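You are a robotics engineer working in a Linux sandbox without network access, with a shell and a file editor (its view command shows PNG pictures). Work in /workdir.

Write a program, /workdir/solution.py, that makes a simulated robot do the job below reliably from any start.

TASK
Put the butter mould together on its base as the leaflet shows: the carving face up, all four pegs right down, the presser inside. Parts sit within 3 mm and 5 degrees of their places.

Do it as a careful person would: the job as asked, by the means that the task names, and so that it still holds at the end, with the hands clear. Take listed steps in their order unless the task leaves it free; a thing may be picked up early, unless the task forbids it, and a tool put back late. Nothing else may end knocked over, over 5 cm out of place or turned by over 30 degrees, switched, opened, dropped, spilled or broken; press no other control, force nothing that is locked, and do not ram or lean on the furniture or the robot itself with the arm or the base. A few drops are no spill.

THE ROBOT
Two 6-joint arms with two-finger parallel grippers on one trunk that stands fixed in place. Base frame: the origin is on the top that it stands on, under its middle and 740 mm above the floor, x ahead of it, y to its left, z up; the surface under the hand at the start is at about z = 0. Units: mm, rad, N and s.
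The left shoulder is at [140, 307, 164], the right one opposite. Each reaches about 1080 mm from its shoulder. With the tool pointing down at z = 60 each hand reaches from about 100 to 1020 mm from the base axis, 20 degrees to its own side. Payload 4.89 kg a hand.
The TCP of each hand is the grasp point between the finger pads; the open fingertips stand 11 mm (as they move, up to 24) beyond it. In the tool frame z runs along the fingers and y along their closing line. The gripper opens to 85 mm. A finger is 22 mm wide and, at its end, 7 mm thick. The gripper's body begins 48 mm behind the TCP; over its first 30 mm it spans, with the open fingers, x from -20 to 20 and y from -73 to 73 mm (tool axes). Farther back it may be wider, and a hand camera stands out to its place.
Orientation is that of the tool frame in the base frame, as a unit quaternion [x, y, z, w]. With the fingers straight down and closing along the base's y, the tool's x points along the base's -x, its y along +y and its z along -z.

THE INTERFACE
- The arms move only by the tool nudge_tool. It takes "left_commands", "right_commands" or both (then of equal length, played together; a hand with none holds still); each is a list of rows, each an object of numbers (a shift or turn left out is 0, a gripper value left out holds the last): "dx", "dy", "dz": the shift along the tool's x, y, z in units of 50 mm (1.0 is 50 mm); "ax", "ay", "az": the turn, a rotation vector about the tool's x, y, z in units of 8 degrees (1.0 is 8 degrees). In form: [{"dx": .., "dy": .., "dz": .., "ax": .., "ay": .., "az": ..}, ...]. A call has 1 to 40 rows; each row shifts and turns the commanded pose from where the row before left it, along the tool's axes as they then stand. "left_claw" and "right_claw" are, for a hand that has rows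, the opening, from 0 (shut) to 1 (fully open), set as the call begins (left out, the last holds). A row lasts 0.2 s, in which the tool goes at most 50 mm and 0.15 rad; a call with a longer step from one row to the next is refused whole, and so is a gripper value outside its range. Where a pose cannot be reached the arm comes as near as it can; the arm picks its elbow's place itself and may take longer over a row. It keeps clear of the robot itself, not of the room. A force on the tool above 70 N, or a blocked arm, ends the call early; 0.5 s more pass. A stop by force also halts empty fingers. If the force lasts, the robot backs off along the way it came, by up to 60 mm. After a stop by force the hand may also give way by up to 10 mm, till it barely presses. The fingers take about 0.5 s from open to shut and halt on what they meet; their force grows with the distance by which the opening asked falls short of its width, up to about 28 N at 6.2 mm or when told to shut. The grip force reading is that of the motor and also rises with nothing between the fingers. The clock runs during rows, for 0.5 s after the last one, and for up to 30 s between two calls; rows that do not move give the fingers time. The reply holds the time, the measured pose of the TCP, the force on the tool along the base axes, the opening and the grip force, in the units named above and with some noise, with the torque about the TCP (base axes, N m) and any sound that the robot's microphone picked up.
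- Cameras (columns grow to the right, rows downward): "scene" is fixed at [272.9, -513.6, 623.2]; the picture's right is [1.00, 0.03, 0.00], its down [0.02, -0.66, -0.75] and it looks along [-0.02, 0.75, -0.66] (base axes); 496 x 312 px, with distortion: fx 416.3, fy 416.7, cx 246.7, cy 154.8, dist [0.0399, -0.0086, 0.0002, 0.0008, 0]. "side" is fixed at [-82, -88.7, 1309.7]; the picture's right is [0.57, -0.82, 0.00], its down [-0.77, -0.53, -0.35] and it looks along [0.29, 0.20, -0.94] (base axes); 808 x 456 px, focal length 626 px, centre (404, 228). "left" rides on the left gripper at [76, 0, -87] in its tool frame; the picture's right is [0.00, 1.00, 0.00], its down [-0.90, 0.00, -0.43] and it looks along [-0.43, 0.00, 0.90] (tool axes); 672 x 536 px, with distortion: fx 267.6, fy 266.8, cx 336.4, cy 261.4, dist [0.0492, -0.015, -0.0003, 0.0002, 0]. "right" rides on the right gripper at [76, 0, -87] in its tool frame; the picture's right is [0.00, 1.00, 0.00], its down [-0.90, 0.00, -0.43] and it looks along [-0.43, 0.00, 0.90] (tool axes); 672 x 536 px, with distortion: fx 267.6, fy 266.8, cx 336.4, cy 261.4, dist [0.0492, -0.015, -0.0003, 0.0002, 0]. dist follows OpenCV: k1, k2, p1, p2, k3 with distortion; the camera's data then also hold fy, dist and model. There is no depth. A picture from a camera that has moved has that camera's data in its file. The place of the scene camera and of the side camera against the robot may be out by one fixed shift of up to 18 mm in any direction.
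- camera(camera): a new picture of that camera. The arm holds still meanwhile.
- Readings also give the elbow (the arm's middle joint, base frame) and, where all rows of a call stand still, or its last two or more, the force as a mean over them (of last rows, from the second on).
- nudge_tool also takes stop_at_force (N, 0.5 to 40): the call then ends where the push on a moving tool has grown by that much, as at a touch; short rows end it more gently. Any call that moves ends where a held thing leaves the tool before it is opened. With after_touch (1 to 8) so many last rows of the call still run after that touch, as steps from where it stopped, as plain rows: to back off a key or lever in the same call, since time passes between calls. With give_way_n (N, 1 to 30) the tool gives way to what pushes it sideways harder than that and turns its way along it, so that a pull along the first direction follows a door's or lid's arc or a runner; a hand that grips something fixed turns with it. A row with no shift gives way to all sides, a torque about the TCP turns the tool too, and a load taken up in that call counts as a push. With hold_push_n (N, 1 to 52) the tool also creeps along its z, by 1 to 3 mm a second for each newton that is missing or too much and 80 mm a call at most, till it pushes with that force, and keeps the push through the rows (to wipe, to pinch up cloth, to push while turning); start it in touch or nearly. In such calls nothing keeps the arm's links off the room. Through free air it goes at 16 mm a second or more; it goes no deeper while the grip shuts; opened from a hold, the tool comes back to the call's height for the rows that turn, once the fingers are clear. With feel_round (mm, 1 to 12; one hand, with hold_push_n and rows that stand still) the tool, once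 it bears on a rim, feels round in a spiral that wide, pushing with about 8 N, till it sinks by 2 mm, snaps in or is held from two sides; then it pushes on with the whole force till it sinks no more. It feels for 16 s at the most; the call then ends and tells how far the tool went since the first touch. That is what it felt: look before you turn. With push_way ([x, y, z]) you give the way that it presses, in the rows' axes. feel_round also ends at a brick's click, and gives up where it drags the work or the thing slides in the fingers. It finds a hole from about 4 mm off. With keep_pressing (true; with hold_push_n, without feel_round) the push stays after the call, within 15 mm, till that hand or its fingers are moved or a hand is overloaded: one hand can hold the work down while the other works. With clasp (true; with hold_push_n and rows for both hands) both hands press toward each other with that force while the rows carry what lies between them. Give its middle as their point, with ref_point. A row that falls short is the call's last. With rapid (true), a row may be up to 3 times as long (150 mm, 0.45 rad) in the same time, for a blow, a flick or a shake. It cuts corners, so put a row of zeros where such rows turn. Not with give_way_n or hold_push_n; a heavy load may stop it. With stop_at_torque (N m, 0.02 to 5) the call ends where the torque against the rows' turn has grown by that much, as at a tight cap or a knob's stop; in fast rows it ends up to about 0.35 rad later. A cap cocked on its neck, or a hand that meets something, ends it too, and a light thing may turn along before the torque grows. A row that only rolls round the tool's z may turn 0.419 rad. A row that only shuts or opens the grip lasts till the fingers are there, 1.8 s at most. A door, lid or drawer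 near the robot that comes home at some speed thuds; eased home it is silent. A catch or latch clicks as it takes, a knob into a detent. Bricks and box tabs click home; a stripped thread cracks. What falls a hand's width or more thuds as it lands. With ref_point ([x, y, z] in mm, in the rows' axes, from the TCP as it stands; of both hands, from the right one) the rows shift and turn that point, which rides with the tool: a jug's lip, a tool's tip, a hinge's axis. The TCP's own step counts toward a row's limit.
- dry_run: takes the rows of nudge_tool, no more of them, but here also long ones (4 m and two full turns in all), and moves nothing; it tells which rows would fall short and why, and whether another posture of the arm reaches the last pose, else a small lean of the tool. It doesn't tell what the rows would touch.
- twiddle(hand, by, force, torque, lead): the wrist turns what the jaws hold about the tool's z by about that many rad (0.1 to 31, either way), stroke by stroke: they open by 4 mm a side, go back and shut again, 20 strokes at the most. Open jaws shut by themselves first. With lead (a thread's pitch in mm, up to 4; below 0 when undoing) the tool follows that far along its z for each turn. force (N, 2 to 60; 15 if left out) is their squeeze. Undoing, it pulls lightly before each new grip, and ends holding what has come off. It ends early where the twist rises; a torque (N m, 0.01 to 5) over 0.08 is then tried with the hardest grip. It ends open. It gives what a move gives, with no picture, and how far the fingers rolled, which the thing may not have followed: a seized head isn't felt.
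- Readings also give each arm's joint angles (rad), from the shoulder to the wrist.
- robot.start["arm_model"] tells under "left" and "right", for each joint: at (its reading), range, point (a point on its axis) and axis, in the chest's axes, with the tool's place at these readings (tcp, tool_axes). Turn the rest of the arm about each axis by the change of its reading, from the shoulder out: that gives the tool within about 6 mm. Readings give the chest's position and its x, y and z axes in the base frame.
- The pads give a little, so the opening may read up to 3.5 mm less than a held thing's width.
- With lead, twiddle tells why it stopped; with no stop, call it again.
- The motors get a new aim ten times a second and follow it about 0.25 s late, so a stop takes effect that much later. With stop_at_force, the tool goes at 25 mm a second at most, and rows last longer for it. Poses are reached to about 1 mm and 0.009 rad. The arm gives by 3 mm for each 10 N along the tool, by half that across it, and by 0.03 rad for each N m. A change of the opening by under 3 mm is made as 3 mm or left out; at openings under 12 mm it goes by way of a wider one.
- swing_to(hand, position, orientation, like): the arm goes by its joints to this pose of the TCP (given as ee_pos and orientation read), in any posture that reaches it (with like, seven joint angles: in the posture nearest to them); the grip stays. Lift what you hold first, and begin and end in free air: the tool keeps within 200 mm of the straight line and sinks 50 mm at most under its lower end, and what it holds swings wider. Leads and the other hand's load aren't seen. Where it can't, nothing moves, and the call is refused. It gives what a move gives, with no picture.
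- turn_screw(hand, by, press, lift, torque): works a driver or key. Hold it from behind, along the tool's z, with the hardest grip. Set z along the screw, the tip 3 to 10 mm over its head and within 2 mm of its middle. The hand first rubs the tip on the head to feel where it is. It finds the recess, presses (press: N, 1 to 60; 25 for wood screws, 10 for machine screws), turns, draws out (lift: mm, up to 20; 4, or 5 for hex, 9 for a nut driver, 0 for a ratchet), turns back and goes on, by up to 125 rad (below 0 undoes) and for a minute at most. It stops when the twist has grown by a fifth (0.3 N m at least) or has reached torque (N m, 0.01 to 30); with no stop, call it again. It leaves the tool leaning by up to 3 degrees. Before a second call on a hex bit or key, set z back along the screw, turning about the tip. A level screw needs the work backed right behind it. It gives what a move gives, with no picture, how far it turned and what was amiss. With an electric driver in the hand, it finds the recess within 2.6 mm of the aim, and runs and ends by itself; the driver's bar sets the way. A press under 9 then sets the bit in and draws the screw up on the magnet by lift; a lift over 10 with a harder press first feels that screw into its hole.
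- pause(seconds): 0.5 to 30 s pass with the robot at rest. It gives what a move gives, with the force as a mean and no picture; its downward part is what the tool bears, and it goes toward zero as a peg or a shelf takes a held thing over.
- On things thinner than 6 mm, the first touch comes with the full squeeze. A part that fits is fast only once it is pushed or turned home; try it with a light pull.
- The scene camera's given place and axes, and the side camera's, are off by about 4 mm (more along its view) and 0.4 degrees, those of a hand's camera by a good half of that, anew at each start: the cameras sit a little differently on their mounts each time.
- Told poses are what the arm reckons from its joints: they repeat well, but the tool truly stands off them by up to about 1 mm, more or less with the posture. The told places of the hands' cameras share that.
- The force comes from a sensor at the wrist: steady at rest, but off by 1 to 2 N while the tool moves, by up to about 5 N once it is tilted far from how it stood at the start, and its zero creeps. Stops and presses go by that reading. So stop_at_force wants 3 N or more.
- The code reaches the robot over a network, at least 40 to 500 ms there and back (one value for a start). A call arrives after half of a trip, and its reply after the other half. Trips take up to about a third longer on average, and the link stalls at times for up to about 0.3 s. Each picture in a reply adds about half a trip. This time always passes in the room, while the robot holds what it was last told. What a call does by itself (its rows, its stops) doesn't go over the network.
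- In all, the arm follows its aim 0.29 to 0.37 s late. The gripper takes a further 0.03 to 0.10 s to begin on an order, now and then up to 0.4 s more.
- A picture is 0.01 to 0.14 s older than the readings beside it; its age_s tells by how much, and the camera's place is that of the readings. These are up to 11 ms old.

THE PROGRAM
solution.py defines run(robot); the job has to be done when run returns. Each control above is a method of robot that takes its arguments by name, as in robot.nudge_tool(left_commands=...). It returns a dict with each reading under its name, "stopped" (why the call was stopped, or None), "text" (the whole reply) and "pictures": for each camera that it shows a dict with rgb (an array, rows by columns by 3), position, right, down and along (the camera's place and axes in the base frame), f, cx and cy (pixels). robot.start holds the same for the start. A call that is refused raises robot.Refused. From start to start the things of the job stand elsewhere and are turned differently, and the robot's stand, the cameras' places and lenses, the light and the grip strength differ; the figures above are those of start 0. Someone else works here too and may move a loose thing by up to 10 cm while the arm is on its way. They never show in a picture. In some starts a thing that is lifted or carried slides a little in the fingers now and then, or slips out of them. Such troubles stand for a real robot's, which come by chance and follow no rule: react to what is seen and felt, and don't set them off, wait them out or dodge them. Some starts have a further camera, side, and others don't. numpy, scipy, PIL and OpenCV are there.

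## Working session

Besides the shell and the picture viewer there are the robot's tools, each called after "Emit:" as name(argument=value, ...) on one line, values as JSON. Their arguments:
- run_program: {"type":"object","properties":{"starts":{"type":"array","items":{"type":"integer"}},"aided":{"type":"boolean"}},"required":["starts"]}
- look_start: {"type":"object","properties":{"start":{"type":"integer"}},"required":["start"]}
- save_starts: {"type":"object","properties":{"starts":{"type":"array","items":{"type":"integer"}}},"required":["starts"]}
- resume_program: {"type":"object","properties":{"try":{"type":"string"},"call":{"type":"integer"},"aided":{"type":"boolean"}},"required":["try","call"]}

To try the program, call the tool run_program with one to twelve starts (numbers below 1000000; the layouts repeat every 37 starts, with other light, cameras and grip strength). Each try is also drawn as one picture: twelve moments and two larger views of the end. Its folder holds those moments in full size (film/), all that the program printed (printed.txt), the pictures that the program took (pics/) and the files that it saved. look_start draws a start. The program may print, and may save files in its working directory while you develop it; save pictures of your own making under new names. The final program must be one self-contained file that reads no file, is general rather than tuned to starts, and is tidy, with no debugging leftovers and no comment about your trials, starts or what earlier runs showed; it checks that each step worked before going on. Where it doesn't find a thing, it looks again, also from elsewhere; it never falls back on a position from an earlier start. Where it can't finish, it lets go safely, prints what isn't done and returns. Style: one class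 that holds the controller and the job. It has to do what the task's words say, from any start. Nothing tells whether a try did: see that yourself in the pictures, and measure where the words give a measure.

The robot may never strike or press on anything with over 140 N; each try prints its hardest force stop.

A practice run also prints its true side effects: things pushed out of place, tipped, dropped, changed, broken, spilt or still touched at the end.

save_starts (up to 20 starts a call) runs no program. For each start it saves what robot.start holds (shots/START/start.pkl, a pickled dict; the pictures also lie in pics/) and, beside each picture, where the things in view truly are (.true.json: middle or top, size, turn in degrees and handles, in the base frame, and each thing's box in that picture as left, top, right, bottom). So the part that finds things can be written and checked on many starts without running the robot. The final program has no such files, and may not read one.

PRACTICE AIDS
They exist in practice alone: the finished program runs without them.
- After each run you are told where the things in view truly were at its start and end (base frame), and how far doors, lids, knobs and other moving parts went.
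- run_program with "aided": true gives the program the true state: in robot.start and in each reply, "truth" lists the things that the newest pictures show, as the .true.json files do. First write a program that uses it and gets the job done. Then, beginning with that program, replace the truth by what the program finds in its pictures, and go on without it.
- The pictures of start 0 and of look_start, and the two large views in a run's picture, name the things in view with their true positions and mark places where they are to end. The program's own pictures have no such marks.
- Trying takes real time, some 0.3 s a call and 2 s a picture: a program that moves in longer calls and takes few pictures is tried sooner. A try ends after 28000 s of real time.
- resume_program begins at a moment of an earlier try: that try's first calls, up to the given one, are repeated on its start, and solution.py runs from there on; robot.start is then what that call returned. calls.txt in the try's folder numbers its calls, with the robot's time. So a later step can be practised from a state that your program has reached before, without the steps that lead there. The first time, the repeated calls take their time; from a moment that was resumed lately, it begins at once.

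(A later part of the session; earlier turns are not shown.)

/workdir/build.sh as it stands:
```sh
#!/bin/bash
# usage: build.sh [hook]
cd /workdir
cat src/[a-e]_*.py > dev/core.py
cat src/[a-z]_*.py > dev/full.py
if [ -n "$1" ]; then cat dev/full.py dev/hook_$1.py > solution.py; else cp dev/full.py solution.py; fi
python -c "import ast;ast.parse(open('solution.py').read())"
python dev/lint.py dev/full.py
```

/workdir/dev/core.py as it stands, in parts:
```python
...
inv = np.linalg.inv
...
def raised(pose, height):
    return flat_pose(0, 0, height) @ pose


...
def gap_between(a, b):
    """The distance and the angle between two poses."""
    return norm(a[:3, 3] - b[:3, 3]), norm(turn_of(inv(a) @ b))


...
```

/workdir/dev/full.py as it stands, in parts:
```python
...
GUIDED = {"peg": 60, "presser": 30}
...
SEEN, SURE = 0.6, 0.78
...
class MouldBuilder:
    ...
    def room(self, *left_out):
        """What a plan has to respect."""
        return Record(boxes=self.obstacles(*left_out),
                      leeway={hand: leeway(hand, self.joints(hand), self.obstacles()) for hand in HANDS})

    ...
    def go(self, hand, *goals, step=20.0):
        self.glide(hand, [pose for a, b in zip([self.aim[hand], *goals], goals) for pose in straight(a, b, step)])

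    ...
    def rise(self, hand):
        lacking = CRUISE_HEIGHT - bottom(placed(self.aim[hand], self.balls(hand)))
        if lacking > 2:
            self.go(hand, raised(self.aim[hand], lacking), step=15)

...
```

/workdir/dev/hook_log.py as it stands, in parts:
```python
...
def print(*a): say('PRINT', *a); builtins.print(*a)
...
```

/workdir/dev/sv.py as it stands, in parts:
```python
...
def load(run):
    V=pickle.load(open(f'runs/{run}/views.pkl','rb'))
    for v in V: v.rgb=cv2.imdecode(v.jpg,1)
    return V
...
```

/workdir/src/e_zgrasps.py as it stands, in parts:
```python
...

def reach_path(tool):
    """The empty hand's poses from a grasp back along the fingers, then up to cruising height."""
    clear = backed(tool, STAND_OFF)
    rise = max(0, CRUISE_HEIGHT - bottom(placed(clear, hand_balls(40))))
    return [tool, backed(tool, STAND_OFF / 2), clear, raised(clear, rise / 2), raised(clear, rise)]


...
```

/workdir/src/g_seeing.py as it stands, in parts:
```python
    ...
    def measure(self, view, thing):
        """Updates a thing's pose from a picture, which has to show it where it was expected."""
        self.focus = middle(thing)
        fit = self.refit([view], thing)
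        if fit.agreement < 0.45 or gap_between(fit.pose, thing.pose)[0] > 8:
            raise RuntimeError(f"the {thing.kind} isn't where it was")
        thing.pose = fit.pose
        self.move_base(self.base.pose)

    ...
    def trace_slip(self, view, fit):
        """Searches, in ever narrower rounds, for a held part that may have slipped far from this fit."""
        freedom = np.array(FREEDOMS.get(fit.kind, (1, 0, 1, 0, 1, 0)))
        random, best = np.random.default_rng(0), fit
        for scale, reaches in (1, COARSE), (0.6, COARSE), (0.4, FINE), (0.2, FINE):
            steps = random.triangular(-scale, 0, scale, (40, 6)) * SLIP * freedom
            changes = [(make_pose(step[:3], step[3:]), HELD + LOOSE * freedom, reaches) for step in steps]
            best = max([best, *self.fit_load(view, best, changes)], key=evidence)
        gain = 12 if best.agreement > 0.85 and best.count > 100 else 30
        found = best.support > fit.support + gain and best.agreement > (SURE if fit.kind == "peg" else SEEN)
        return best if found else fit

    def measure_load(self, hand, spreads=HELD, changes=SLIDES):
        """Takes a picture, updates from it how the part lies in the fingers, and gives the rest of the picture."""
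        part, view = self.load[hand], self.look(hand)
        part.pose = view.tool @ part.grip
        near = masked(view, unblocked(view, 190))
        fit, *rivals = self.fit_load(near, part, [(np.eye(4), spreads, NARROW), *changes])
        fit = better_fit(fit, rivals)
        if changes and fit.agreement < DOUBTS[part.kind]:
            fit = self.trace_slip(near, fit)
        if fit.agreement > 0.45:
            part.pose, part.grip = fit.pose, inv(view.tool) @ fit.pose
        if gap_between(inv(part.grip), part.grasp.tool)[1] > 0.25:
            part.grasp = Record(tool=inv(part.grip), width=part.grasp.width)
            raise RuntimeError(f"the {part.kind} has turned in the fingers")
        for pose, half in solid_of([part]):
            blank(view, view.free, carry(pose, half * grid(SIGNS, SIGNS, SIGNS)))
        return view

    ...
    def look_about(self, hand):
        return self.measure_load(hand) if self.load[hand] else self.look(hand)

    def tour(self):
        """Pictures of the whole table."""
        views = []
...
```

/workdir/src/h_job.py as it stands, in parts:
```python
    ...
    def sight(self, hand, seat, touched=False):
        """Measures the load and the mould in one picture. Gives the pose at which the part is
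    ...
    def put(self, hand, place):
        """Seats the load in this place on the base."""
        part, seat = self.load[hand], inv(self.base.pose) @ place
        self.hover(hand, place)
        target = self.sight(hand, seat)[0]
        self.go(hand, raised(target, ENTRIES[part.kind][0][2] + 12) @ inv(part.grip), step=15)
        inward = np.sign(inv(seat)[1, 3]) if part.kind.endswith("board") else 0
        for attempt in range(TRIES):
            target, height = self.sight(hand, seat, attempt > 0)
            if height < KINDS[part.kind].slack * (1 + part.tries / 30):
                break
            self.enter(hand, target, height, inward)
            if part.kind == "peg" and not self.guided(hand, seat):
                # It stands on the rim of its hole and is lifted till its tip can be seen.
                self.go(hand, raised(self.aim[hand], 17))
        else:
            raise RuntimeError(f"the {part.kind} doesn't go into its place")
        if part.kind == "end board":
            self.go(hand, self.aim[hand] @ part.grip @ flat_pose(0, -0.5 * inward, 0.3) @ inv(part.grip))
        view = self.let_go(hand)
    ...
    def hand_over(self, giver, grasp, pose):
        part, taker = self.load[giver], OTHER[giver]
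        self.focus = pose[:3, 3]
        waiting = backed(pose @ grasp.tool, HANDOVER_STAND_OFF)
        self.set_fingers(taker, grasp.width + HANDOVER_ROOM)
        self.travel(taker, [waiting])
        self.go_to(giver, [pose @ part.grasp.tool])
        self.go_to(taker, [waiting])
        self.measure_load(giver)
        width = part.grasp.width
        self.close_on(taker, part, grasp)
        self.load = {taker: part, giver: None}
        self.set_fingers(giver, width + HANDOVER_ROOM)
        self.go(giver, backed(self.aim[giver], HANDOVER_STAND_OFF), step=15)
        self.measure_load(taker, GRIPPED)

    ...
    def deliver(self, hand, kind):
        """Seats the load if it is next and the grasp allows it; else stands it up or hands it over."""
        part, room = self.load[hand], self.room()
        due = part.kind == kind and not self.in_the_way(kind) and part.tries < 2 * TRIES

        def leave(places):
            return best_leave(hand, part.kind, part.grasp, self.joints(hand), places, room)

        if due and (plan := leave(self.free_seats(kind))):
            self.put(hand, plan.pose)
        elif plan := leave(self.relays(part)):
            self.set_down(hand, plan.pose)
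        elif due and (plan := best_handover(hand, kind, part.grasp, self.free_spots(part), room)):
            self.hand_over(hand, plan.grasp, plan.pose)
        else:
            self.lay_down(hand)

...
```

View /workdir/a.jpg

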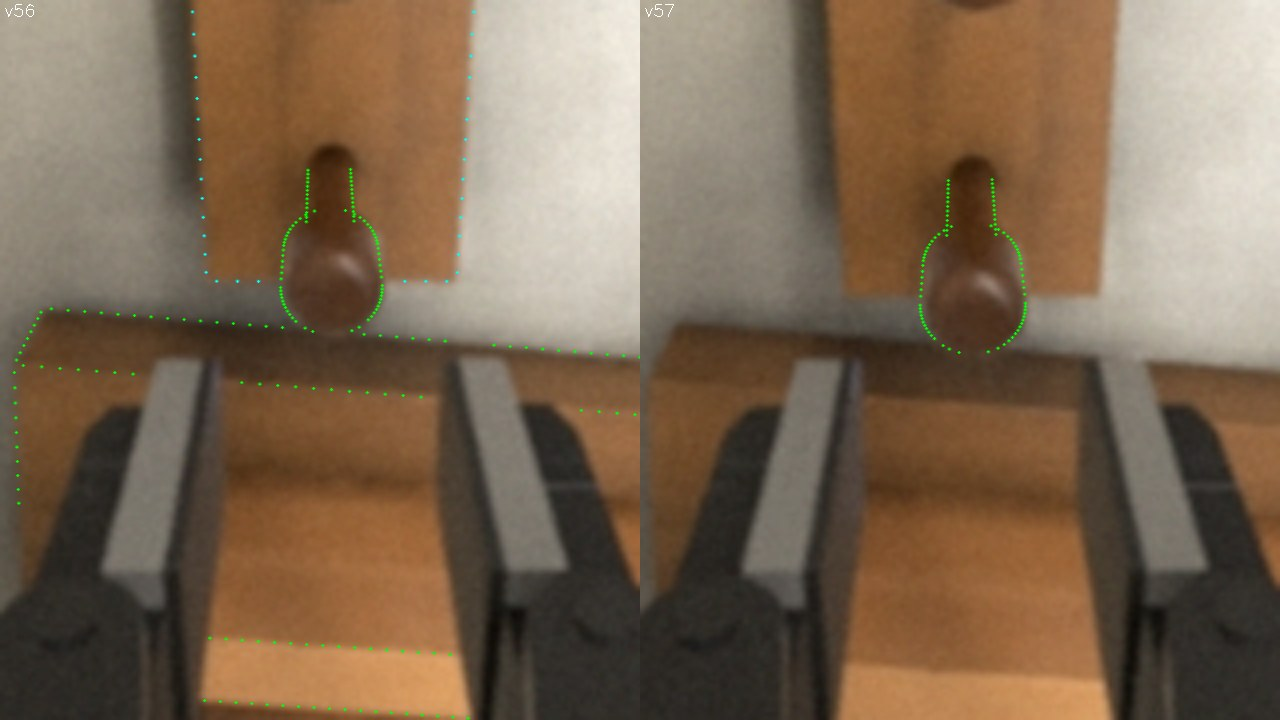

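```bash
cd /workdir && python - <<'E'
import glob,re,collections,numpy as np
D=collections.defaultdict(list)
for f in sorted(glob.glob('runs/03[6-9]*/log.txt')+glob.glob('runs/04*/log.txt')):
    for l in open(f):
        m=re.match(r'\s+refit (.*) a([\d.]+) n(\d+) at \[\s*(\S+)\s+(\S+)\s+(\S+?)\s*\]',l)
        if m:
            k,a,n,z=m[1],float(m[2]),int(m[3]),float(m[6])
            seated={'plate':z>20,'end board':z>45,'side board':z>45,'peg':z>51,'presser':z>65}.get(k,False)
            if n>100: D[k,seated].append((a,n,f[5:17]))
for k,v in sorted(D.items()):
    v.sort(); print(k,len(v),'p5 %.2f p50 %.2f'%tuple(np.percentile([x[0] for x in v],[5,50])), [(a,n,f[1:3]+f[9:]) for a,n,f in v if a>0.3][:7])
E
```

```text
('base', False) 77 p5 0.74 p50 0.87 [(0.61, 1131, '38102'), (0.63, 1377, '38108'), (0.69, 467, '40112'), (0.72, 1380, '40116'), (0.74, 1203, '38110'), (0.74, 1302, '40125'), (0.75, 1177, '38110')]
('end board', False) 31 p5 0.70 p50 0.86 [(0.66, 130, '40122'), (0.7, 428, '38107'), (0.71, 809, '39112'), (0.72, 434, '39107'), (0.73, 517, '40118'), (0.75, 786, '39112'), (0.75, 837, '39112')]
('end board', True) 107 p5 0.74 p50 0.85 [(0.47, 265, '40120'), (0.71, 410, '39112'), (0.74, 260, '39115'), (0.75, 272, '39114'), (0.76, 263, '40120'), (0.77, 187, '40116'), (0.77, 243, '40113')]
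('peg', False) 113 p5 0.44 p50 0.83 [(0.31, 167, '38106'), (0.32, 192, '38104'), (0.33, 250, '38108'), (0.43, 204, '40123'), (0.43, 216, '39109'), (0.44, 175, '38108'), (0.5, 101, '38104')]
('peg', True) 140 p5 0.73 p50 0.88 [(0.34, 406, '39113'), (0.41, 152, '40112'), (0.71, 490, '38104'), (0.72, 133, '40113'), (0.73, 281, '38105'), (0.73, 455, '40113'), (0.74, 305, '38102')]
('peg block', False) 76 p5 0.79 p50 0.90 [(0.65, 217, '38104'), (0.72, 841, '40112'), (0.77, 464, '40113'), (0.78, 393, '40112'), (0.79, 270, '40122'), (0.8, 584, '38109'), (0.81, 516, '38106')]
('plate', False) 2 p5 0.23 p50 0.58 [(0.97, 652, '39115')]
('plate', True) 35 p5 0.81 p50 0.94 [(0.7, 231, '40120'), (0.8, 300, '40117'), (0.82, 221, '40116'), (0.83, 249, '39112'), (0.83, 487, '39113'), (0.85, 302, '38104'), (0.86, 224, '38110')]
('presser', False) 39 p5 0.58 p50 0.84 [(0.41, 123, '38108'), (0.6, 237, '40122'), (0.67, 416, '38109'), (0.71, 235, '38107'), (0.72, 224, '38104'), (0.72, 308, '39112'), (0.73, 231, '39107')]
('presser', True) 27 p5 0.69 p50 0.78 [(0.64, 575, '40116'), (0.69, 593, '40119'), (0.7, 576, '40125'), (0.7, 590, '38105'), (0.73, 609, '38110'), (0.74, 532, '40118'), (0.74, 564, '39104')]
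('side board', False) 50 p5 0.67 p50 0.87 [(0.65, 406, '39109'), (0.65, 600, '39112'), (0.67, 401, '38109'), (0.67, 517, '39112'), (0.73, 272, '39109'), (0.74, 456, '39112'), (0.74, 982, '38108')]
('side board', True) 87 p5 0.78 p50 0.89 [(0.71, 575, '40125'), (0.71, 1585, '40112'), (0.76, 526, '40113'), (0.76, 593, '40118'), (0.78, 545, '38105'), (0.79, 204, '38104'), (0.8, 572, '40125')]
```

```bash
cd /workdir && python - <<'E'
import sys; sys.path[:0]=['dev']; from ed import *
f='src/g_seeing.py'
sub(f,"if fit.agreement < 0.45 or gap_between(fit.pose, thing.pose)[0] > 8:","""if fit.agreement < (0.35 if thing.kind == "peg" else 0.45) or gap_between(fit.pose, thing.pose)[0] > 8:""")
sub(f,"""(SURE if fit.kind == "peg" else SEEN)""","""(SURE if fit.kind in GUIDED else SEEN)""")
sub(f,"""        if gap_between(inv(part.grip), part.grasp.tool)[1] > 0.25:
            part.grasp = Record(tool=inv(part.grip), width=part.grasp.width)
            raise RuntimeError(f"the {part.kind} has turned in the fingers")
""","")
f='src/e_zgrasps.py'
sub(f,'''def reach_path(tool):''','''def has_turned(part):
    """Whether a held part has turned so far in the fingers that what was planned for it no longer holds."""
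    return gap_between(inv(part.grip), part.grasp.tool)[1] > 0.25


def reach_path(tool):''')
f='src/h_job.py'
sub(f,"""        target = self.sight(hand, seat)[0]
        self.go(hand, raised(target""","""        target = self.sight(hand, seat)[0]
        if has_turned(part):
            return
        self.go(hand, raised(target""")
sub(f,"""            target, height = self.sight(hand, seat, attempt > 0)
""","""            target, height = self.sight(hand, seat, attempt > 0)
            if has_turned(part):
                return self.rise(hand)
""")
sub(f,"""        self.measure_load(hand)
        self.go(hand, raised(pose, 15)""","""        self.measure_load(hand)
        if has_turned(part):
            return
        self.go(hand, raised(pose, 15)""")
sub(f,"""        self.measure_load(giver)
""","""        self.measure_load(giver)
        if has_turned(part):
            return
""")
sub(f,"""        part, room = self.load[hand], self.room()
        due =""","""        part, room = self.load[hand], self.room()
        if has_turned(part):
            print(f"the {part.kind} has turned in the fingers")
            part.grasp = Record(tool=inv(part.grip), width=part.grasp.width)
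        due =""")
E
grep -n "GUIDED" src/*.py; ./build.sh log
```

```text
src/f_motion.py:26:GUIDED = {"peg": 60, "presser": 30}
src/g_seeing.py:77:        found = best.support > fit.support + gain and best.agreement > (SURE if fit.kind in GUIDED else SEEN)
src/h_job.py:64:        return (inv(self.base.pose @ seat) @ self.tool(hand) @ part.grip)[2, 3] < GUIDED.get(part.kind, -np.inf)
```

Emit:
run_program(starts=[126,127,128,129,130,131,132,133,134,135,136,137], aided=true)

```text
start 126: the program ran to its end; ended at 711 s after 302 calls; force stops 0; side effects: none; picture: runs/041_start126/film.png
truly, at the start (base frame, mm): mould base middle [188.0, -32.0, 13.0], turned -176.0 degrees; carved plate middle [169.0, 254.0, 7.0], turned 117.0 degrees; end board middle [405.0, -381.0, 28.0], turned -26.0 degrees; side board middle [293.0, 94.0, 28.0], turned -20.0 degrees; end board middle [445.0, -87.0, 28.0], turned 134.0 degrees; side board middle [336.0, 188.0, 28.0], turned -170.0 degrees; corner peg middle [282.0, -182.0, 49.0], turned -79.0 degrees; corner peg middle [291.0, -231.0, 49.0], turned -79.0 degrees; corner peg middle [300.0, -281.0, 49.0], turned -79.0 degrees; corner peg middle [310.0, -330.0, 49.0], turned -79.0 degrees; butter presser middle [230.0, -436.0, 42.0], turned 136.0 degrees; leaflet middle [612.0, -89.0, 133.0], turned -86.0 degrees; chicory canister middle [690.0, -830.0, 67.0], turned -82.0 degrees; peg block middle [296.0, -256.0, 18.0], turned -79.0 degrees
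truly, at the end (base frame, mm): mould base middle [187.0, -34.0, 13.0], turned -175.0 degrees; carved plate middle [188.0, -34.0, 25.0], turned -175.0 degrees; end board middle [124.0, -40.0, 50.0], turned 95.0 degrees; side board middle [184.0, 4.0, 50.0], turned 5.0 degrees; end board middle [250.0, -29.0, 50.0], turned 95.0 degrees; side board middle [190.0, -72.0, 50.0], turned -175.0 degrees; corner peg middle [127.0, -78.0, 53.0], turned -85.0 degrees; corner peg middle [253.0, -67.0, 53.0], turned 94.0 degrees; corner peg middle [247.0, 9.0, 53.0], turned -54.0 degrees; corner peg middle [122.0, -1.0, 53.0], turned -24.0 degrees; butter presser middle [187.0, -34.0, 74.0], turned 5.0 degrees
The mould is put together.

start 127: the program ran to its end; ended at 821 s after 324 calls; force stops 0; side effects: none; picture: runs/041_start127/film.png
truly, at the start (base frame, mm): mould base middle [154.0, 152.0, 13.0], turned 71.0 degrees; carved plate middle [377.0, 489.0, 7.0], turned -59.0 degrees; end board middle [175.0, -40.0, 28.0], turned -134.0 degrees; side board middle [430.0, 364.0, 28.0], turned 161.0 degrees; end board middle [392.0, -128.0, 28.0], turned -40.0 degrees; side board middle [381.0, 246.0, 28.0], turned -102.0 degrees; corner peg middle [347.0, 121.0, 49.0], turned -103.0 degrees; corner peg middle [336.0, 72.0, 49.0], turned -103.0 degrees; corner peg middle [324.0, 24.0, 49.0], turned -103.0 degrees; corner peg middle [313.0, -25.0, 49.0], turned -103.0 degrees; butter presser middle [166.0, -180.0, 42.0], turned 146.0 degrees; buttermilk basin middle [650.0, -310.0, 43.0], turned -90.0 degrees; leaflet middle [663.0, 126.0, 133.0], turned -91.0 degrees
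truly, at the end (base frame, mm): mould base middle [154.0, 152.0, 13.0], turned 72.0 degrees; carved plate middle [154.0, 152.0, 25.0], turned -108.0 degrees; end board middle [135.0, 93.0, 50.0], turned 162.0 degrees; side board middle [119.0, 165.0, 50.0], turned 72.0 degrees; end board middle [174.0, 213.0, 50.0], turned -18.0 degrees; side board middle [191.0, 141.0, 50.0], turned -108.0 degrees; corner peg middle [171.0, 81.0, 53.0], turned 131.0 degrees; corner peg middle [99.0, 104.0, 53.0], turned -167.0 degrees; corner peg middle [211.0, 201.0, 53.0], turned -108.0 degrees; corner peg middle [138.0, 225.0, 53.0], turned -78.0 degrees; butter presser middle [155.0, 153.0, 74.0], turned -108.0 degrees
the plate slipped out of the left hand
The mould is put together.

start 128: the program ran to its end; ended at 650 s after 304 calls; force stops 0; side effects: none; picture: runs/041_start128/film.png
truly, at the start (base frame, mm): mould base middle [328.0, 154.0, 13.0], turned 173.0 degrees; carved plate middle [171.0, 302.0, 7.0], turned -26.0 degrees; end board middle [110.0, -42.0, 28.0], turned -10.0 degrees; side board middle [99.0, 208.0, 28.0], turned 4.0 degrees; end board middle [185.0, 113.0, 28.0], turned 91.0 degrees; side board middle [339.0, 364.0, 28.0], turned 170.0 degrees; corner peg middle [405.0, 11.0, 49.0], turned -108.0 degrees; corner peg middle [389.0, -37.0, 49.0], turned -108.0 degrees; corner peg middle [374.0, -85.0, 49.0], turned -108.0 degrees; corner peg middle [358.0, -132.0, 49.0], turned -108.0 degrees; butter presser middle [234.0, -165.0, 42.0], turned -84.0 degrees; buttermilk basin middle [600.0, -310.0, 43.0], turned -90.0 degrees; leaflet middle [587.0, 101.0, 133.0], turned -87.0 degrees; peg block middle [381.0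, -61.0, 18.0], turned -108.0 degrees; chicory canister middle [640.0, -630.0, 67.0], turned -82.0 degrees
truly, at the end (base frame, mm): mould base middle [328.0, 154.0, 13.0], turned 173.0 degrees; carved plate middle [328.0, 154.0, 25.0], turned -7.0 degrees; end board middle [391.0, 146.0, 50.0], turned 83.0 degrees; side board middle [323.0, 116.0, 50.0], turned -7.0 degrees; end board middle [265.0, 161.0, 50.0], turned 82.0 degrees; side board middle [333.0, 191.0, 50.0], turned -7.0 degrees; corner peg middle [261.0, 124.0, 53.0], turned -98.0 degrees; corner peg middle [386.0, 109.0, 53.0], turned 173.0 degrees; corner peg middle [396.0, 184.0, 53.0], turned -7.0 degrees; corner peg middle [271.0, 199.0, 53.0], turned -96.0 degrees; butter presser middle [328.0, 153.0, 74.0], turned 173.0 degrees
The mould is put together.

start 129: the program ran to its end; ended at 735 s after 301 calls; force stops 0; side effects: none; picture: runs/041_start129/film.png
truly, at the start (base frame, mm): mould base middle [305.0, 45.0, 13.0], turned -180.0 degrees; carved plate middle [184.0, 259.0, 7.0], turned 58.0 degrees; end board middle [472.0, 3.0, 28.0], turned 91.0 degrees; side board middle [58.0, 210.0, 28.0], turned -106.0 degrees; end board middle [368.0, -175.0, 28.0], turned 101.0 degrees; side board middle [444.0, 350.0, 28.0], turned -33.0 degrees; corner peg middle [455.0, -88.0, 49.0], turned -79.0 degrees; corner peg middle [465.0, -137.0, 49.0], turned -79.0 degrees; corner peg middle [474.0, -186.0, 49.0], turned -79.0 degrees; corner peg middle [484.0, -235.0, 49.0], turned -79.0 degrees; butter presser middle [407.0, -341.0, 42.0], turned -50.0 degrees; leaflet middle [635.0, 108.0, 133.0], turned -90.0 degrees; buttermilk basin middle [650.0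, -410.0, 43.0], turned -90.0 degrees; peg block middle [469.0, -161.0, 18.0], turned -79.0 degrees
truly, at the end (base frame, mm): mould base middle [306.0, 47.0, 13.0], turned -180.0 degrees; carved plate middle [307.0, 47.0, 25.0], turned 0.0 degrees; end board middle [370.0, 48.0, 50.0], turned 91.0 degrees; side board middle [306.0, 85.0, 50.0], turned -180.0 degrees; end board middle [243.0, 46.0, 50.0], turned 90.0 degrees; side board middle [307.0, 9.0, 50.0], turned -179.0 degrees; corner peg middle [244.0, 9.0, 53.0], turned -89.0 degrees; corner peg middle [243.0, 85.0, 53.0], turned -89.0 degrees; corner peg middle [369.0, 86.0, 53.0], turned -179.0 degrees; corner peg middle [370.0, 10.0, 53.0], turned -120.0 degrees; butter presser middle [307.0, 47.0, 74.0], turned 0.0 degrees
The mould is put together.

start 130: the program ran to its end; ended at 632 s after 301 calls; force stops 0; side effects: none; picture: runs/041_start130/film.png
truly, at the start (base frame, mm): mould base middle [306.0, -46.0, 13.0], turned -178.0 degrees; carved plate middle [168.0, 277.0, 7.0], turned -55.0 degrees; end board middle [110.0, -42.0, 28.0], turned 74.0 degrees; side board middle [320.0, 156.0, 28.0], turned -174.0 degrees; end board middle [389.0, -258.0, 28.0], turned 79.0 degrees; side board middle [508.0, 242.0, 28.0], turned 88.0 degrees; corner peg middle [330.0, -193.0, 49.0], turned -89.0 degrees; corner peg middle [331.0, -243.0, 49.0], turned -89.0 degrees; corner peg middle [331.0, -293.0, 49.0], turned -89.0 degrees; corner peg middle [332.0, -343.0, 49.0], turned -89.0 degrees; butter presser middle [336.0, -455.0, 42.0], turned 131.0 degrees; leaflet middle [642.0, -89.0, 133.0], turned -84.0 degrees; buttermilk basin middle [650.0, -510.0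, 43.0], turned -90.0 degrees; peg block middle [331.0, -268.0, 18.0], turned -89.0 degrees
truly, at the end (base frame, mm): mould base middle [306.0, -46.0, 13.0], turned -178.0 degrees; carved plate middle [305.0, -46.0, 25.0], turned 2.0 degrees; end board middle [242.0, -49.0, 50.0], turned 92.0 degrees; side board middle [304.0, -8.0, 50.0], turned -178.0 degrees; end board middle [369.0, -44.0, 50.0], turned 92.0 degrees; side board middle [306.0, -84.0, 50.0], turned 2.0 degrees; corner peg middle [243.0, -86.0, 53.0], turned -88.0 degrees; corner peg middle [241.0, -10.0, 53.0], turned -118.0 degrees; corner peg middle [367.0, -6.0, 53.0], turned 32.0 degrees; corner peg middle [369.0, -82.0, 53.0], turned -119.0 degrees; butter presser middle [307.0, -46.0, 74.0], turned -178.0 degrees
The mould is put together.

start 131: the program ran to its end; ended at 582 s after 153 calls; force stops 0; side effects: none; picture: runs/041_start131/film.png
truly, at the start (base frame, mm): mould base middle [293.0, 198.0, 13.0], turned 90.0 degrees; carved plate middle [200.0, 445.0, 7.0], turned -18.0 degrees; end board middle [258.0, -111.0, 28.0], turned 101.0 degrees; side board middle [440.0, 291.0, 28.0], turned -87.0 degrees; end board middle [136.0, 212.0, 28.0], turned -22.0 degrees; side board middle [428.0, 471.0, 28.0], turned 10.0 degrees; corner peg middle [446.0, 67.0, 49.0], turned -77.0 degrees; corner peg middle [457.0, 19.0, 49.0], turned -77.0 degrees; corner peg middle [469.0, -30.0, 49.0], turned -77.0 degrees; corner peg middle [481.0, -78.0, 49.0], turned -77.0 degrees; butter presser middle [125.0, -205.0, 42.0], turned 6.0 degrees; leaflet middle [644.0, 155.0, 133.0], turned -86.0 degrees; buttermilk basin middle [650.0, -310.0, 43.0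], turned -90.0 degrees; peg block middle [463.0, -6.0, 18.0], turned -77.0 degrees; butter paddle middle [530.0, 624.0, 7.0], turned 93.0 degrees
truly, at the end (base frame, mm): mould base middle [293.0, 198.0, 13.0], turned 90.0 degrees; carved plate middle [200.0, 445.0, 7.0], turned -18.0 degrees; end board middle [258.0, -111.0, 28.0], turned 101.0 degrees; side board middle [440.0, 291.0, 28.0], turned -87.0 degrees; end board middle [136.0, 212.0, 28.0], turned -22.0 degrees; side board middle [428.0, 471.0, 28.0], turned 10.0 degrees; corner peg middle [446.0, 67.0, 49.0], turned -77.0 degrees; corner peg middle [457.0, 19.0, 49.0], turned -77.0 degrees; corner peg middle [469.0, -30.0, 49.0], turned -77.0 degrees; corner peg middle [481.0, -78.0, 49.0], turned -77.0 degrees; butter presser middle [125.0, -205.0, 42.0], turned 6.0 degrees
the right arm was stopped on its way
the right arm was stopped on its way
the right arm was stopped on its way
the right arm was stopped on its way
the right arm was stopped on its way
the right arm was stopped on its way
the right arm was stopped on its way
Not in place: plate, end board, side board, peg, presser

start 132: the program ran to its end; ended at 712 s after 315 calls; force stops 0; side effects: none; picture: runs/041_start132/film.png
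truly, at the start (base frame, mm): mould base middle [337.0, -16.0, 13.0], turned 11.0 degrees; carved plate middle [535.0, 181.0, 7.0], turned 75.0 degrees; end board middle [246.0, -217.0, 28.0], turned -67.0 degrees; side board middle [322.0, 270.0, 28.0], turned 33.0 degrees; end board middle [171.0, -10.0, 28.0], turned 84.0 degrees; side board middle [117.0, 211.0, 28.0], turned 79.0 degrees; corner peg middle [353.0, -185.0, 49.0], turned -97.0 degrees; corner peg middle [347.0, -234.0, 49.0], turned -97.0 degrees; corner peg middle [341.0, -284.0, 49.0], turned -97.0 degrees; corner peg middle [335.0, -334.0, 49.0], turned -97.0 degrees; butter presser middle [224.0, -437.0, 42.0], turned 121.0 degrees; leaflet middle [612.0, -140.0, 133.0], turned -85.0 degrees; peg block middle [344.0, -259.0, 18.0], turned -97.0 degrees; buttermilk basin middle [650.0, -510.0, 43.0], turned -90.0 degrees; chicory canister middle [690.0, -830.0, 67.0], turned -82.0 degrees
truly, at the end (base frame, mm): mould base middle [337.0, -14.0, 13.0], turned 11.0 degrees; carved plate middle [336.0, -14.0, 25.0], turned 10.0 degrees; end board middle [399.0, -2.0, 50.0], turned -80.0 degrees; side board middle [329.0, 24.0, 50.0], turned 11.0 degrees; end board middle [274.0, -26.0, 50.0], turned 101.0 degrees; side board middle [343.0, -51.0, 50.0], turned 11.0 degrees; corner peg middle [281.0, -63.0, 53.0], turned -79.0 degrees; corner peg middle [267.0, 12.0, 53.0], turned -78.0 degrees; corner peg middle [392.0, 35.0, 53.0], turned -79.0 degrees; corner peg middle [405.0, -40.0, 53.0], turned -20.0 degrees; butter presser middle [337.0, -14.0, 74.0], turned 10.0 degrees
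the peg isn't seen to sit right
The mould is put together.

start 133: the program ran to its end; ended at 608 s after 300 calls; force stops 0; side effects: none; picture: runs/041_start133/film.png
truly, at the start (base frame, mm): mould base middle [299.0, 71.0, 13.0], turned -87.0 degrees; carved plate middle [112.0, 17.0, 7.0], turned -108.0 degrees; end board middle [341.0, -121.0, 28.0], turned -101.0 degrees; side board middle [135.0, 251.0, 28.0], turned -97.0 degrees; end board middle [459.0, 48.0, 28.0], turned 22.0 degrees; side board middle [428.0, 236.0, 28.0], turned 69.0 degrees; corner peg middle [452.0, -39.0, 49.0], turned -101.0 degrees; corner peg middle [443.0, -88.0, 49.0], turned -101.0 degrees; corner peg middle [433.0, -137.0, 49.0], turned -101.0 degrees; corner peg middle [423.0, -186.0, 49.0], turned -101.0 degrees; butter presser middle [206.0, -365.0, 42.0], turned 5.0 degrees; leaflet middle [659.0, 65.0, 133.0], turned -88.0 degrees; buttermilk basin middle [650.0, -410.0, 43.0], turned -90.0 degrees; peg block middle [438.0, -113.0, 18.0], turned -101.0 degrees; chicory canister middle [690.0, -730.0, 67.0], turned -82.0 degrees; butter paddle middle [530.0, 524.0, 7.0], turned 93.0 degrees
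truly, at the end (base frame, mm): mould base middle [298.0, 71.0, 13.0], turned -87.0 degrees; carved plate middle [298.0, 71.0, 25.0], turned -87.0 degrees; end board middle [294.0, 134.0, 50.0], turned -177.0 degrees; side board middle [260.0, 69.0, 50.0], turned -86.0 degrees; end board middle [302.0, 8.0, 50.0], turned 3.0 degrees; side board middle [336.0, 73.0, 50.0], turned 94.0 degrees; corner peg middle [340.0, 11.0, 53.0], turned 4.0 degrees; corner peg middle [264.0, 6.0, 53.0], turned 3.0 degrees; corner peg middle [256.0, 132.0, 53.0], turned -86.0 degrees; corner peg middle [332.0, 137.0, 53.0], turned -177.0 degrees; butter presser middle [298.0, 71.0, 74.0], turned 93.0 degrees
The mould is put together.

start 134: the program ran to its end; ended at 639 s after 306 calls; force stops 0; side effects: none; picture: runs/041_start134/film.png
truly, at the start (base frame, mm): mould base middle [342.0, 94.0, 13.0], turned 168.0 degrees; carved plate middle [142.0, 29.0, 7.0], turned 163.0 degrees; end board middle [300.0, -34.0, 28.0], turned 9.0 degrees; side board middle [144.0, 293.0, 28.0], turned 43.0 degrees; end board middle [483.0, -195.0, 28.0], turned 105.0 degrees; side board middle [273.0, 435.0, 28.0], turned -7.0 degrees; corner peg middle [407.0, -52.0, 49.0], turned -96.0 degrees; corner peg middle [401.0, -102.0, 49.0], turned -96.0 degrees; corner peg middle [396.0, -151.0, 49.0], turned -96.0 degrees; corner peg middle [391.0, -201.0, 49.0], turned -96.0 degrees; butter presser middle [213.0, -332.0, 42.0], turned 176.0 degrees; leaflet middle [641.0, 164.0, 133.0], turned -86.0 degrees; buttermilk basin middle [650.0, -410.0, 43.0], turned -90.0 degrees; chicory canister middle [690.0, -730.0, 67.0], turned -82.0 degrees; peg block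 middle [399.0, -126.0, 18.0], turned -96.0 degrees; cocoa canister middle [690.0, -855.0, 57.0], turned -96.0 degrees
truly, at the end (base frame, mm): mould base middle [341.0, 94.0, 13.0], turned 168.0 degrees; carved plate middle [342.0, 94.0, 25.0], turned 168.0 degrees; end board middle [404.0, 81.0, 50.0], turned 78.0 degrees; side board middle [334.0, 57.0, 50.0], turned -12.0 degrees; end board middle [280.0, 106.0, 50.0], turned 78.0 degrees; side board middle [350.0, 131.0, 50.0], turned -11.0 degrees; corner peg middle [273.0, 70.0, 53.0], turned -101.0 degrees; corner peg middle [411.0, 119.0, 53.0], turned -132.0 degrees; corner peg middle [396.0, 44.0, 53.0], turned -71.0 degrees; corner peg middle [288.0, 143.0, 53.0], turned 168.0 degrees; butter presser middle [343.0, 93.0, 74.0], turned 168.0 degrees
The mould is put together.

start 135: the program ran to its end; ended at 695 s after 307 calls; force stops 0; side effects: none; picture: runs/041_start135/film.png
truly, at the start (base frame, mm): mould base middle [237.0, 190.0, 13.0], turned 109.0 degrees; carved plate middle [300.0, 437.0, 7.0], turned -11.0 degrees; end board middle [317.0, -185.0, 28.0], turned -40.0 degrees; side board middle [418.0, 84.0, 28.0], turned -41.0 degrees; end board middle [151.0, -48.0, 28.0], turned -116.0 degrees; side board middle [511.0, 356.0, 28.0], turned -148.0 degrees; corner peg middle [436.0, -20.0, 49.0], turned -93.0 degrees; corner peg middle [433.0, -70.0, 49.0], turned -93.0 degrees; corner peg middle [431.0, -120.0, 49.0], turned -93.0 degrees; corner peg middle [428.0, -170.0, 49.0], turned -93.0 degrees; butter presser middle [215.0, -192.0, 42.0], turned 74.0 degrees; leaflet middle [602.0, 41.0, 133.0], turned -92.0 degrees; buttermilk basin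 middle [650.0, -360.0, 43.0], turned -90.0 degrees; peg block middle [432.0, -95.0, 18.0], turned -93.0 degrees
truly, at the end (base frame, mm): mould base middle [237.0, 189.0, 13.0], turned 109.0 degrees; carved plate middle [237.0, 189.0, 25.0], turned -71.0 degrees; end board middle [216.0, 249.0, 50.0], turned 20.0 degrees; side board middle [201.0, 177.0, 50.0], turned -70.0 degrees; end board middle [258.0, 130.0, 50.0], turned -161.0 degrees; side board middle [273.0, 202.0, 50.0], turned 110.0 degrees; corner peg middle [223.0, 118.0, 53.0], turned -161.0 degrees; corner peg middle [294.0, 143.0, 53.0], turned 109.0 degrees; corner peg middle [180.0, 237.0, 53.0], turned -41.0 degrees; corner peg middle [251.0, 262.0, 53.0], turned -52.0 degrees; butter presser middle [237.0, 189.0, 74.0], turned 109.0 degrees
the plate slipped out of the left hand
The mould is put together.

start 136: the program ran to its end; ended at 691 s after 299 calls; force stops 0; side effects: none; picture: runs/041_start136/film.png
truly, at the start (base frame, mm): mould base middle [395.0, 202.0, 13.0], turned 141.0 degrees; carved plate middle [267.0, 422.0, 7.0], turned 6.0 degrees; end board middle [165.0, 124.0, 28.0], turned 137.0 degrees; side board middle [218.0, 510.0, 28.0], turned 159.0 degrees; end board middle [264.0, -196.0, 28.0], turned 111.0 degrees; side board middle [458.0, 489.0, 28.0], turned -109.0 degrees; corner peg middle [359.0, 20.0, 49.0], turned -67.0 degrees; corner peg middle [379.0, -26.0, 49.0], turned -67.0 degrees; corner peg middle [398.0, -72.0, 49.0], turned -67.0 degrees; corner peg middle [418.0, -118.0, 49.0], turned -67.0 degrees; butter presser middle [179.0, -118.0, 42.0], turned -89.0 degrees; buttermilk basin middle [650.0, -310.0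, 43.0], turned -90.0 degrees; leaflet middle [640.0, 170.0, 133.0], turned -88.0 degrees; peg block middle [388.0, -49.0, 18.0], turned -67.0 degrees
truly, at the end (base frame, mm): mould base middle [396.0, 203.0, 13.0], turned 141.0 degrees; carved plate middle [396.0, 204.0, 25.0], turned -38.0 degrees; end board middle [346.0, 242.0, 50.0], turned 51.0 degrees; side board middle [372.0, 173.0, 50.0], turned -38.0 degrees; end board middle [445.0, 164.0, 50.0], turned 52.0 degrees; side board middle [420.0, 233.0, 50.0], turned 142.0 degrees; corner peg middle [323.0, 213.0, 53.0], turned -41.0 degrees; corner peg middle [422.0, 134.0, 53.0], turned -98.0 degrees; corner peg middle [371.0, 272.0, 53.0], turned 21.0 degrees; corner peg middle [469.0, 194.0, 53.0], turned -38.0 degrees; butter presser middle [396.0, 203.0, 74.0], turned -38.0 degrees
The mould is put together.

start 137: the program ran to its end; ended at 857 s after 344 calls; force stops 0; side effects: none; picture: runs/041_start137/film.png
truly, at the start (base frame, mm): mould base middle [190.0, 230.0, 13.0], turned 28.0 degrees; carved plate middle [401.0, 163.0, 7.0], turned 71.0 degrees; end board middle [333.0, 35.0, 28.0], turned 55.0 degrees; side board middle [506.0, 466.0, 28.0], turned -133.0 degrees; end board middle [206.0, 3.0, 28.0], turned -83.0 degrees; side board middle [427.0, 277.0, 28.0], turned 162.0 degrees; corner peg middle [414.0, 44.0, 49.0], turned -83.0 degrees; corner peg middle [419.0, -6.0, 49.0], turned -83.0 degrees; corner peg middle [425.0, -56.0, 49.0], turned -83.0 degrees; corner peg middle [431.0, -105.0, 49.0], turned -83.0 degrees; butter presser middle [204.0, -212.0, 42.0], turned 37.0 degrees; buttermilk basin middle [650.0, -310.0, 43.0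], turned -90.0 degrees; leaflet middle [640.0, 104.0, 133.0], turned -91.0 degrees; peg block middle [422.0, -31.0, 18.0], turned -83.0 degrees; butter paddle middle [530.0, 624.0, 7.0], turned 93.0 degrees
truly, at the end (base frame, mm): mould base middle [190.0, 231.0, 13.0], turned 28.0 degrees; carved plate middle [189.0, 231.0, 25.0], turned 27.0 degrees; end board middle [246.0, 260.0, 50.0], turned 117.0 degrees; side board middle [173.0, 265.0, 50.0], turned 28.0 degrees; end board middle [134.0, 202.0, 50.0], turned -63.0 degrees; side board middle [207.0, 197.0, 50.0], turned 28.0 degrees; corner peg middle [151.0, 168.0, 53.0], turned -62.0 degrees; corner peg middle [263.0, 226.0, 53.0], turned -62.0 degrees; corner peg middle [229.0, 294.0, 53.0], turned -62.0 degrees; corner peg middle [117.0, 235.0, 53.0], turned -32.0 degrees; butter presser middle [189.0, 231.0, 74.0], turned -152.0 degrees
the peg isn't seen to sit right
the presser slipped out of the left hand
The mould is put together.
```

```bash
cd /workdir; grep -v "fit v\|TRAVEL\|look v" runs/041_start131/log.txt | cut -c1-260 | head -60
```

```text
REVIEW
SURVEY
  #1 t1.3 l rows3  pos [619.2 323.9 350.3] F [ 0.3 -0.5 -0.1] w 85.2 g 0 
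  #2 t2.7 r rows3  pos [ 537.3 -161.4  352.9] F [ 0.1 -0.1 -0.5] w 85.2 g 0 
  #3 t4.2 l rows4 {'left_cl': 1.0} pos [619.3 323.9 350.3] F [ 0.3 -0.5 -0.1] w 85.2 g 0 
PARK right
  #4 t9.0 r rows20  pos [ 232.1 -404.6  696.3] F [ 0.3 -0.4 -0.4] w 85.2 g 0 
  #5 t13.3 l rows18  pos [340.  379.7 350.1] F [0.  0.3 0.5] w 85.2 g 0 
  #7 t16.7 l rows12  pos [329.8  99.9 349.9] F [ 0.6  0.4 -0.3] w 85.2 g 0 
  #9 t21.2 l rows18  pos [480.  149.6 350. ] F [-0.6  0.1  0.5] w 85.2 g 0 
  #11 t27.7 l rows28  pos [230.4 120.1 349.9] F [ 0.5 -0.1  0. ] w 85.2 g 0 
  #13 t30.6 l rows10  pos [330.  330.  350.1] F [0.1 0.3 0. ] w 85.2 g 0 
  #15 t36.8 l rows26  pos [199.7  60.1 380.4] F [0.5 0.3 0.3] w 85.2 g 0 
  #17 t38.4 r rows4 {'right_c': 1.0} pos [ 232.1 -404.6  696.3] F [ 0.  -0.7 -0.4] w 85.2 g 0 
PARK left
  #18 t46.4 l rows36  pos [232.5 404.2 696.1] F [0.5 0.1 0.2] w 85.2 g 0 
  #19 t52.2 r rows25  pos [ 340.2 -380.1  350. ] F [ 0.2 -0.2  0. ] w 85.2 g 0 
  #21 t55.5 r rows12  pos [ 330.1 -100.1  349.9] F [-0.6 -0.3  0.2] w 85.2 g 0 
  #23 t60.0 r rows18  pos [ 479.6 -150.2  349.7] F [-0.3  0.4 -0.5] w 85.2 g 0 
  #25 t66.5 r rows28  pos [ 230.  -120.2  350.4] F [ 0.3  0.  -0.1] w 85.2 g 0 
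  #27 t69.4 r rows10  pos [ 330.  -330.3  350. ] F [-0.3  0.9 -0.6] w 85.2 g 0 
  #29 t75.5 r rows26  pos [200.5 -60.  380.2] F [-0.2 -0.1 -0.1] w 85.2 g 0 
STOCK views [0, 1, 2, 3, 4, 5, 6, 7, 8, 9, 10, 11]
    SEARCH peg block a0.89 m1.28 at [463.94  -5.4   17.82] up [-0. -0.  1.]
    SEARCH presser a0.89 m1.36 at [ 125.26 -205.35   42.49] up [-0.  0.  1.]
    SEARCH plate a0.91 m1.33 at [200.52 445.17   6.74] up [0. 0. 1.]
    SEARCH side board a0.90 m1.24 at [440.31 291.3   27.58] up [-0. -0.  1.]
    SEARCH side board a0.89 m1.24 at [428.12 471.81  27.2 ] up [ 0. -0.  1.]
    SEARCH end board a0.87 m1.30 at [ 258.73 -111.59   27.46] up [-0.  0.  1.]
    SEARCH end board a0.88 m1.28 at [136.74 211.8   27.41] up [-0.  0.  1.]
    SEARCH peg a0.92 m1.32 at [481.68 -78.32  48.43] up [-0. -0.  1.]
    SEARCH peg a0.89 m1.29 at [458.13  18.83  48.55] up [-0. -0.  1.]
    SEARCH peg a0.89 m1.29 at [446.43  67.47  48.6 ] up [-0. -0.  1.]
    SEARCH peg a0.88 m1.28 at [469.84 -29.87  48.56] up [-0. -0.  1.]
   took 17 s missing [] undone ['plate', 'end board', 'side board', 'peg', 'presser'] wall 899.0
FETCH plate
TAKE right plate w59 c0.0 tilt0
  #31 t93.4 l rows11  pos [169.1 285.7 696.2] F [0.4 0.2 0.3] w 85.2 g 0 
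  #32 t97.3 r rows20  pos [209.1 432.7 164.2] F [-0.2  0.2  0.2] w 85.2 g 0 
      TEXT right hand out of reach, approached as far as the arm can: row 16 (row 16: the arm would meet the robot's body; short by 8.0 mm and 0.0 rad)
  #33 t98.9 r rows4  pos [209.3 432.4 164.1] F [-0.4  0.   0.2] w 85.2 g 0 
PRINT the right arm was stopped on its way
REVIEW
ROUND [200.96 445.27   6.84]
  #34 t107.7 r rows40  pos [ 233.4 -404.2  696.4] F [ 0.3 -0.1  0.2] w 85.2 g 0 
  #35 t109.1 r rows3  pos [ 233.6 -404.6  696.2] F [0.3 0.2 0.2] w 85.2 g 0 
  #36 t114.4 l rows23  pos [ 48.3 619.9 329.9] F [ 0.5 -0.1  0.9] w 85.2 g 0 
  #38 t121.2 l rows29  pos [ 39.6 248.2 696.4] F [0.5 0.1 0.4] w 85.2 g 0 
  #39 t129.8 r rows39  pos [145.4 307.4 210.6] F [0.5 0.1 0.1] w 85.2 g 0 
  #41 t133.3 r rows13  pos [292.6 328.7 210.6] F [-0.3  0.   0.1] w 85.2 g 0 
  #43 t142.3 r rows40  pos [ 339.4 -421.8  676.5] F [ 0.2  0.1 -0.2] w 85.2 g 0 
  #44 t145.3 r rows11  pos [ 232.4 -405.2  695.3] F [ 0.2 -0.4 -0.6] w 85.2 g 0 
  #45 t150.6 l rows23  pos [347.3 466.3 210.2] F [0.9 0.2 0.4] w 85.2 g 0 
  #47 t154.3 l rows14  pos [255.9 583.2 210.1] F [0.8 0.  0.5] w 85.2 g 0 
STOCK views [12, 13, 14, 15, 16]
    refit base a0.92 n1383 at [293.43 197.42  12.66] step [-0.22  0.56 -0.62  0.12 -0.03 -0.01]
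    refit peg block a0.91 n285 at [463.2   -5.88  18.09] step [-0.18  0.59 -0.13  0.06  0.03 -0.06]
    refit presser a0.00 n0 at [ 124.79 -205.37   42.42] step [ 0.  0.  0.  0.  0. -0.]
    refit plate a0.87 n850 at [200.28 445.35   6.81] step [ 0.69  0.11 -0.03 -0.1  -0.08  0.02]
    refit side board a0.94 n511 at [440.2  290.54  26.96] step [-0.54  0.23 -0.8  -0.08 -0.04  0.02]
```

```bash
cd /workdir && grep -B3 -A1 "TEXT" runs/041_start131/log.txt | grep "TAKE\|rows\|TEXT" | cut -c1-200; grep -h "would meet" runs/03[0-9]*/log.txt runs/04*/log.txt | wc -l; grep -l "would meet" runs/03[0-9]*/log.txt runs/04*/log.txt; grep -n "GUARD\|guard" -r dev/*.py | grep -v "^dev/core\|^dev/full" | cut -c1-120 | head; ls dev | tr '\n' ' '
```

```text
  #31 t93.4 l rows11  pos [169.1 285.7 696.2] F [0.4 0.2 0.3] w 85.2 g 0 
  #32 t97.3 r rows20  pos [209.1 432.7 164.2] F [-0.2  0.2  0.2] w 85.2 g 0 
      TEXT right hand out of reach, approached as far as the arm can: row 16 (row 16: the arm would meet the robot's body; short by 8.0 mm and 0.0 rad)
  #33 t98.9 r rows4  pos [209.3 432.4 164.1] F [-0.4  0.   0.2] w 85.2 g 0 
  #49 t162.3 l rows21  pos [167.7 286.9 696.6] F [0.7 0.4 0.2] w 85.2 g 0 
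  #50 t171.1 r rows40  pos [219.4 437.5 153.3] F [0.1 0.3 0. ] w 85.2 g 0 
      TEXT right hand out of reach, approached as far as the arm can: row 40 (row 40: the arm would meet the robot's body; short by 6.0 mm and 0.017 rad)
  #51 t172.0 r rows4  pos [217.5 438.3 152.5] F [ 0.3 -0.2  0. ] w 85.2 g 0 
      TEXT right hand out of reach, approached as far as the arm can: row 1 (row 1: the arm would meet the robot's body; short by 15.0 mm and 0.035 rad)
  #52 t173.5 r rows4  pos [217.5 438.4 152.5] F [ 0.3 -0.2 -0.1] w 85.2 g 0 
  #69 t250.3 l rows20  pos [169.2 286.5 696.2] F [0.6 0.1 0. ] w 85.2 g 0 
  #70 t259.1 r rows40  pos [219.6 438.2 153.2] F [ 0.2  0.2 -0.1] w 85.2 g 0 
      TEXT right hand out of reach, approached as far as the arm can: row 40 (row 40: the arm would meet the robot's body; short by 5.0 mm and 0.017 rad)
  #71 t260.0 r rows4  pos [218.2 438.5 152.3] F [ 0.3 -0.3  0. ] w 85.2 g 0 
      TEXT right hand out of reach, approached as far as the arm can: row 1 (row 1: the arm would meet the robot's body; short by 15.0 mm and 0.035 rad)
  #72 t261.7 r rows4  pos [218.2 438.5 152.3] F [0.3 0.  0. ] w 85.2 g 0 
  #88 t324.9 l rows21  pos [168.9 286.1 695.8] F [0.7 0.3 0.2] w 85.2 g 0 
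  #89 t333.6 r rows40  pos [219.  438.3 153.4] F [ 0.1 -0.2  0.2] w 85.2 g 0 
      TEXT right hand out of reach, approached as far as the arm can: row 40 (row 40: the arm would meet the robot's body; short by 11.0 mm and 0.017 rad)
  #90 t335.1 r rows4  pos [219.5 438.1 153.6] F [ 0.2 -0.3  0.1] w 85.2 g 0 
  #109 t406.8 l rows20  pos [169.6 286.5 696.7] F [0.8 0.5 0.3] w 85.2 g 0 
  #110 t415.6 r rows40  pos [225.7 431.8 168.2] F [ 0.   0.2 -0.5] w 85.2 g 0 
  #111 t416.5 r rows4  pos [216.7 436.9 158.9] F [ 0.1  0.1 -0.1] w 85.2 g 0 
      TEXT right hand out of reach, approached as far as the arm can: row 1 (row 1: the arm would meet the robot's body; short by 23.0 mm and 0.035 rad)
  #112 t418.1 r rows4  pos [216.6 437.  158.9] F [ 0.1 -0.2  0. ] w 85.2 g 0 
  #128 t483.5 l rows21  pos [168.2 286.2 695.6] F [0.9 0.6 0.2] w 85.2 g 0 
  #129 t492.4 r rows40  pos [217.6 438.7 153.5] F [ 0.3 -0.3 -0.1] w 85.2 g 0 
      TEXT right hand out of reach, approached as far as the arm can: row 40 (row 40: the arm would meet the robot's body; short by 5.0 mm and 0.017 rad)
  #130 t493.3 r rows4  pos [216.8 439.1 153.2] F [ 0.   0.1 -0.2] w 85.2 g 0 
      TEXT right hand out of reach, approached as far as the arm can: row 1 (row 1: the arm would meet the robot's body; short by 15.0 mm and 0.035 rad)
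  #131 t494.8 r rows4  pos [216.9 439.1 153.2] F [ 0.3 -0.1 -0.3] w 85.2 g 0 
  #147 t558.8 l rows21  pos [168.6 286.2 696.1] F [0.6 0.9 0.1] w 85.2 g 0 
  #148 t567.7 r rows40  pos [217.7 437.6 152.3] F [ 0.1 -0.3 -0.4] w 85.2 g 0 
      TEXT right hand out of reach, approached as far as the arm can: row 40 (row 40: the arm would meet the robot's body; short by 5.0 mm and 0.017 rad)
  #149 t568.6 r rows4  pos [216.8 437.9 151.8] F [ 0.   0.2 -0.1] w 85.2 g 0 
      TEXT right hand out of reach, approached as far as the arm can: row 1 (row 1: the arm would meet the robot's body; short by 15.0 mm and 0.035 rad)
  #150 t570.2 r rows4  pos [216.8 437.9 151.9] F [-0.3  0.3  0.4] w 85.2 g 0 
12
runs/039_start115/log.txt
runs/041_start131/log.txt
chk.py common.py core.py drop_part.py ed.py fingers.py full.py heldcases.pkl heldcases2.pkl heldout.pkl hook_drift.py hook_drop.py hook_log.py hook_probe.py hook_survey.py kin.py leaf.py lib0.py lint.py meas.py meas2.py mkcases.py mkdrop.sh moves.py mv.py probe.py restock.py sv.py t1.py t10.py t11.py t12.py t13.py t14.py t15.py t16.py t17.py t18.py t19.py t2.py t20.py t21.py t22.py t23.py t24.py t3.py t30.py t31.py t32.py t33.py t34.py t35.py t36.py t37.py t38.py t4.py t40.py t41.py t42.py t43.py t44.py t45.py t46.py t5.py t50.py t51.py t52.py t53.py t54.py t55.py t55_end_board.pkl t55_side_board.pkl t56.py t57.py t6.py t7.py t8.py t9.py taps.sh tr.py tri.py v1.py 
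```

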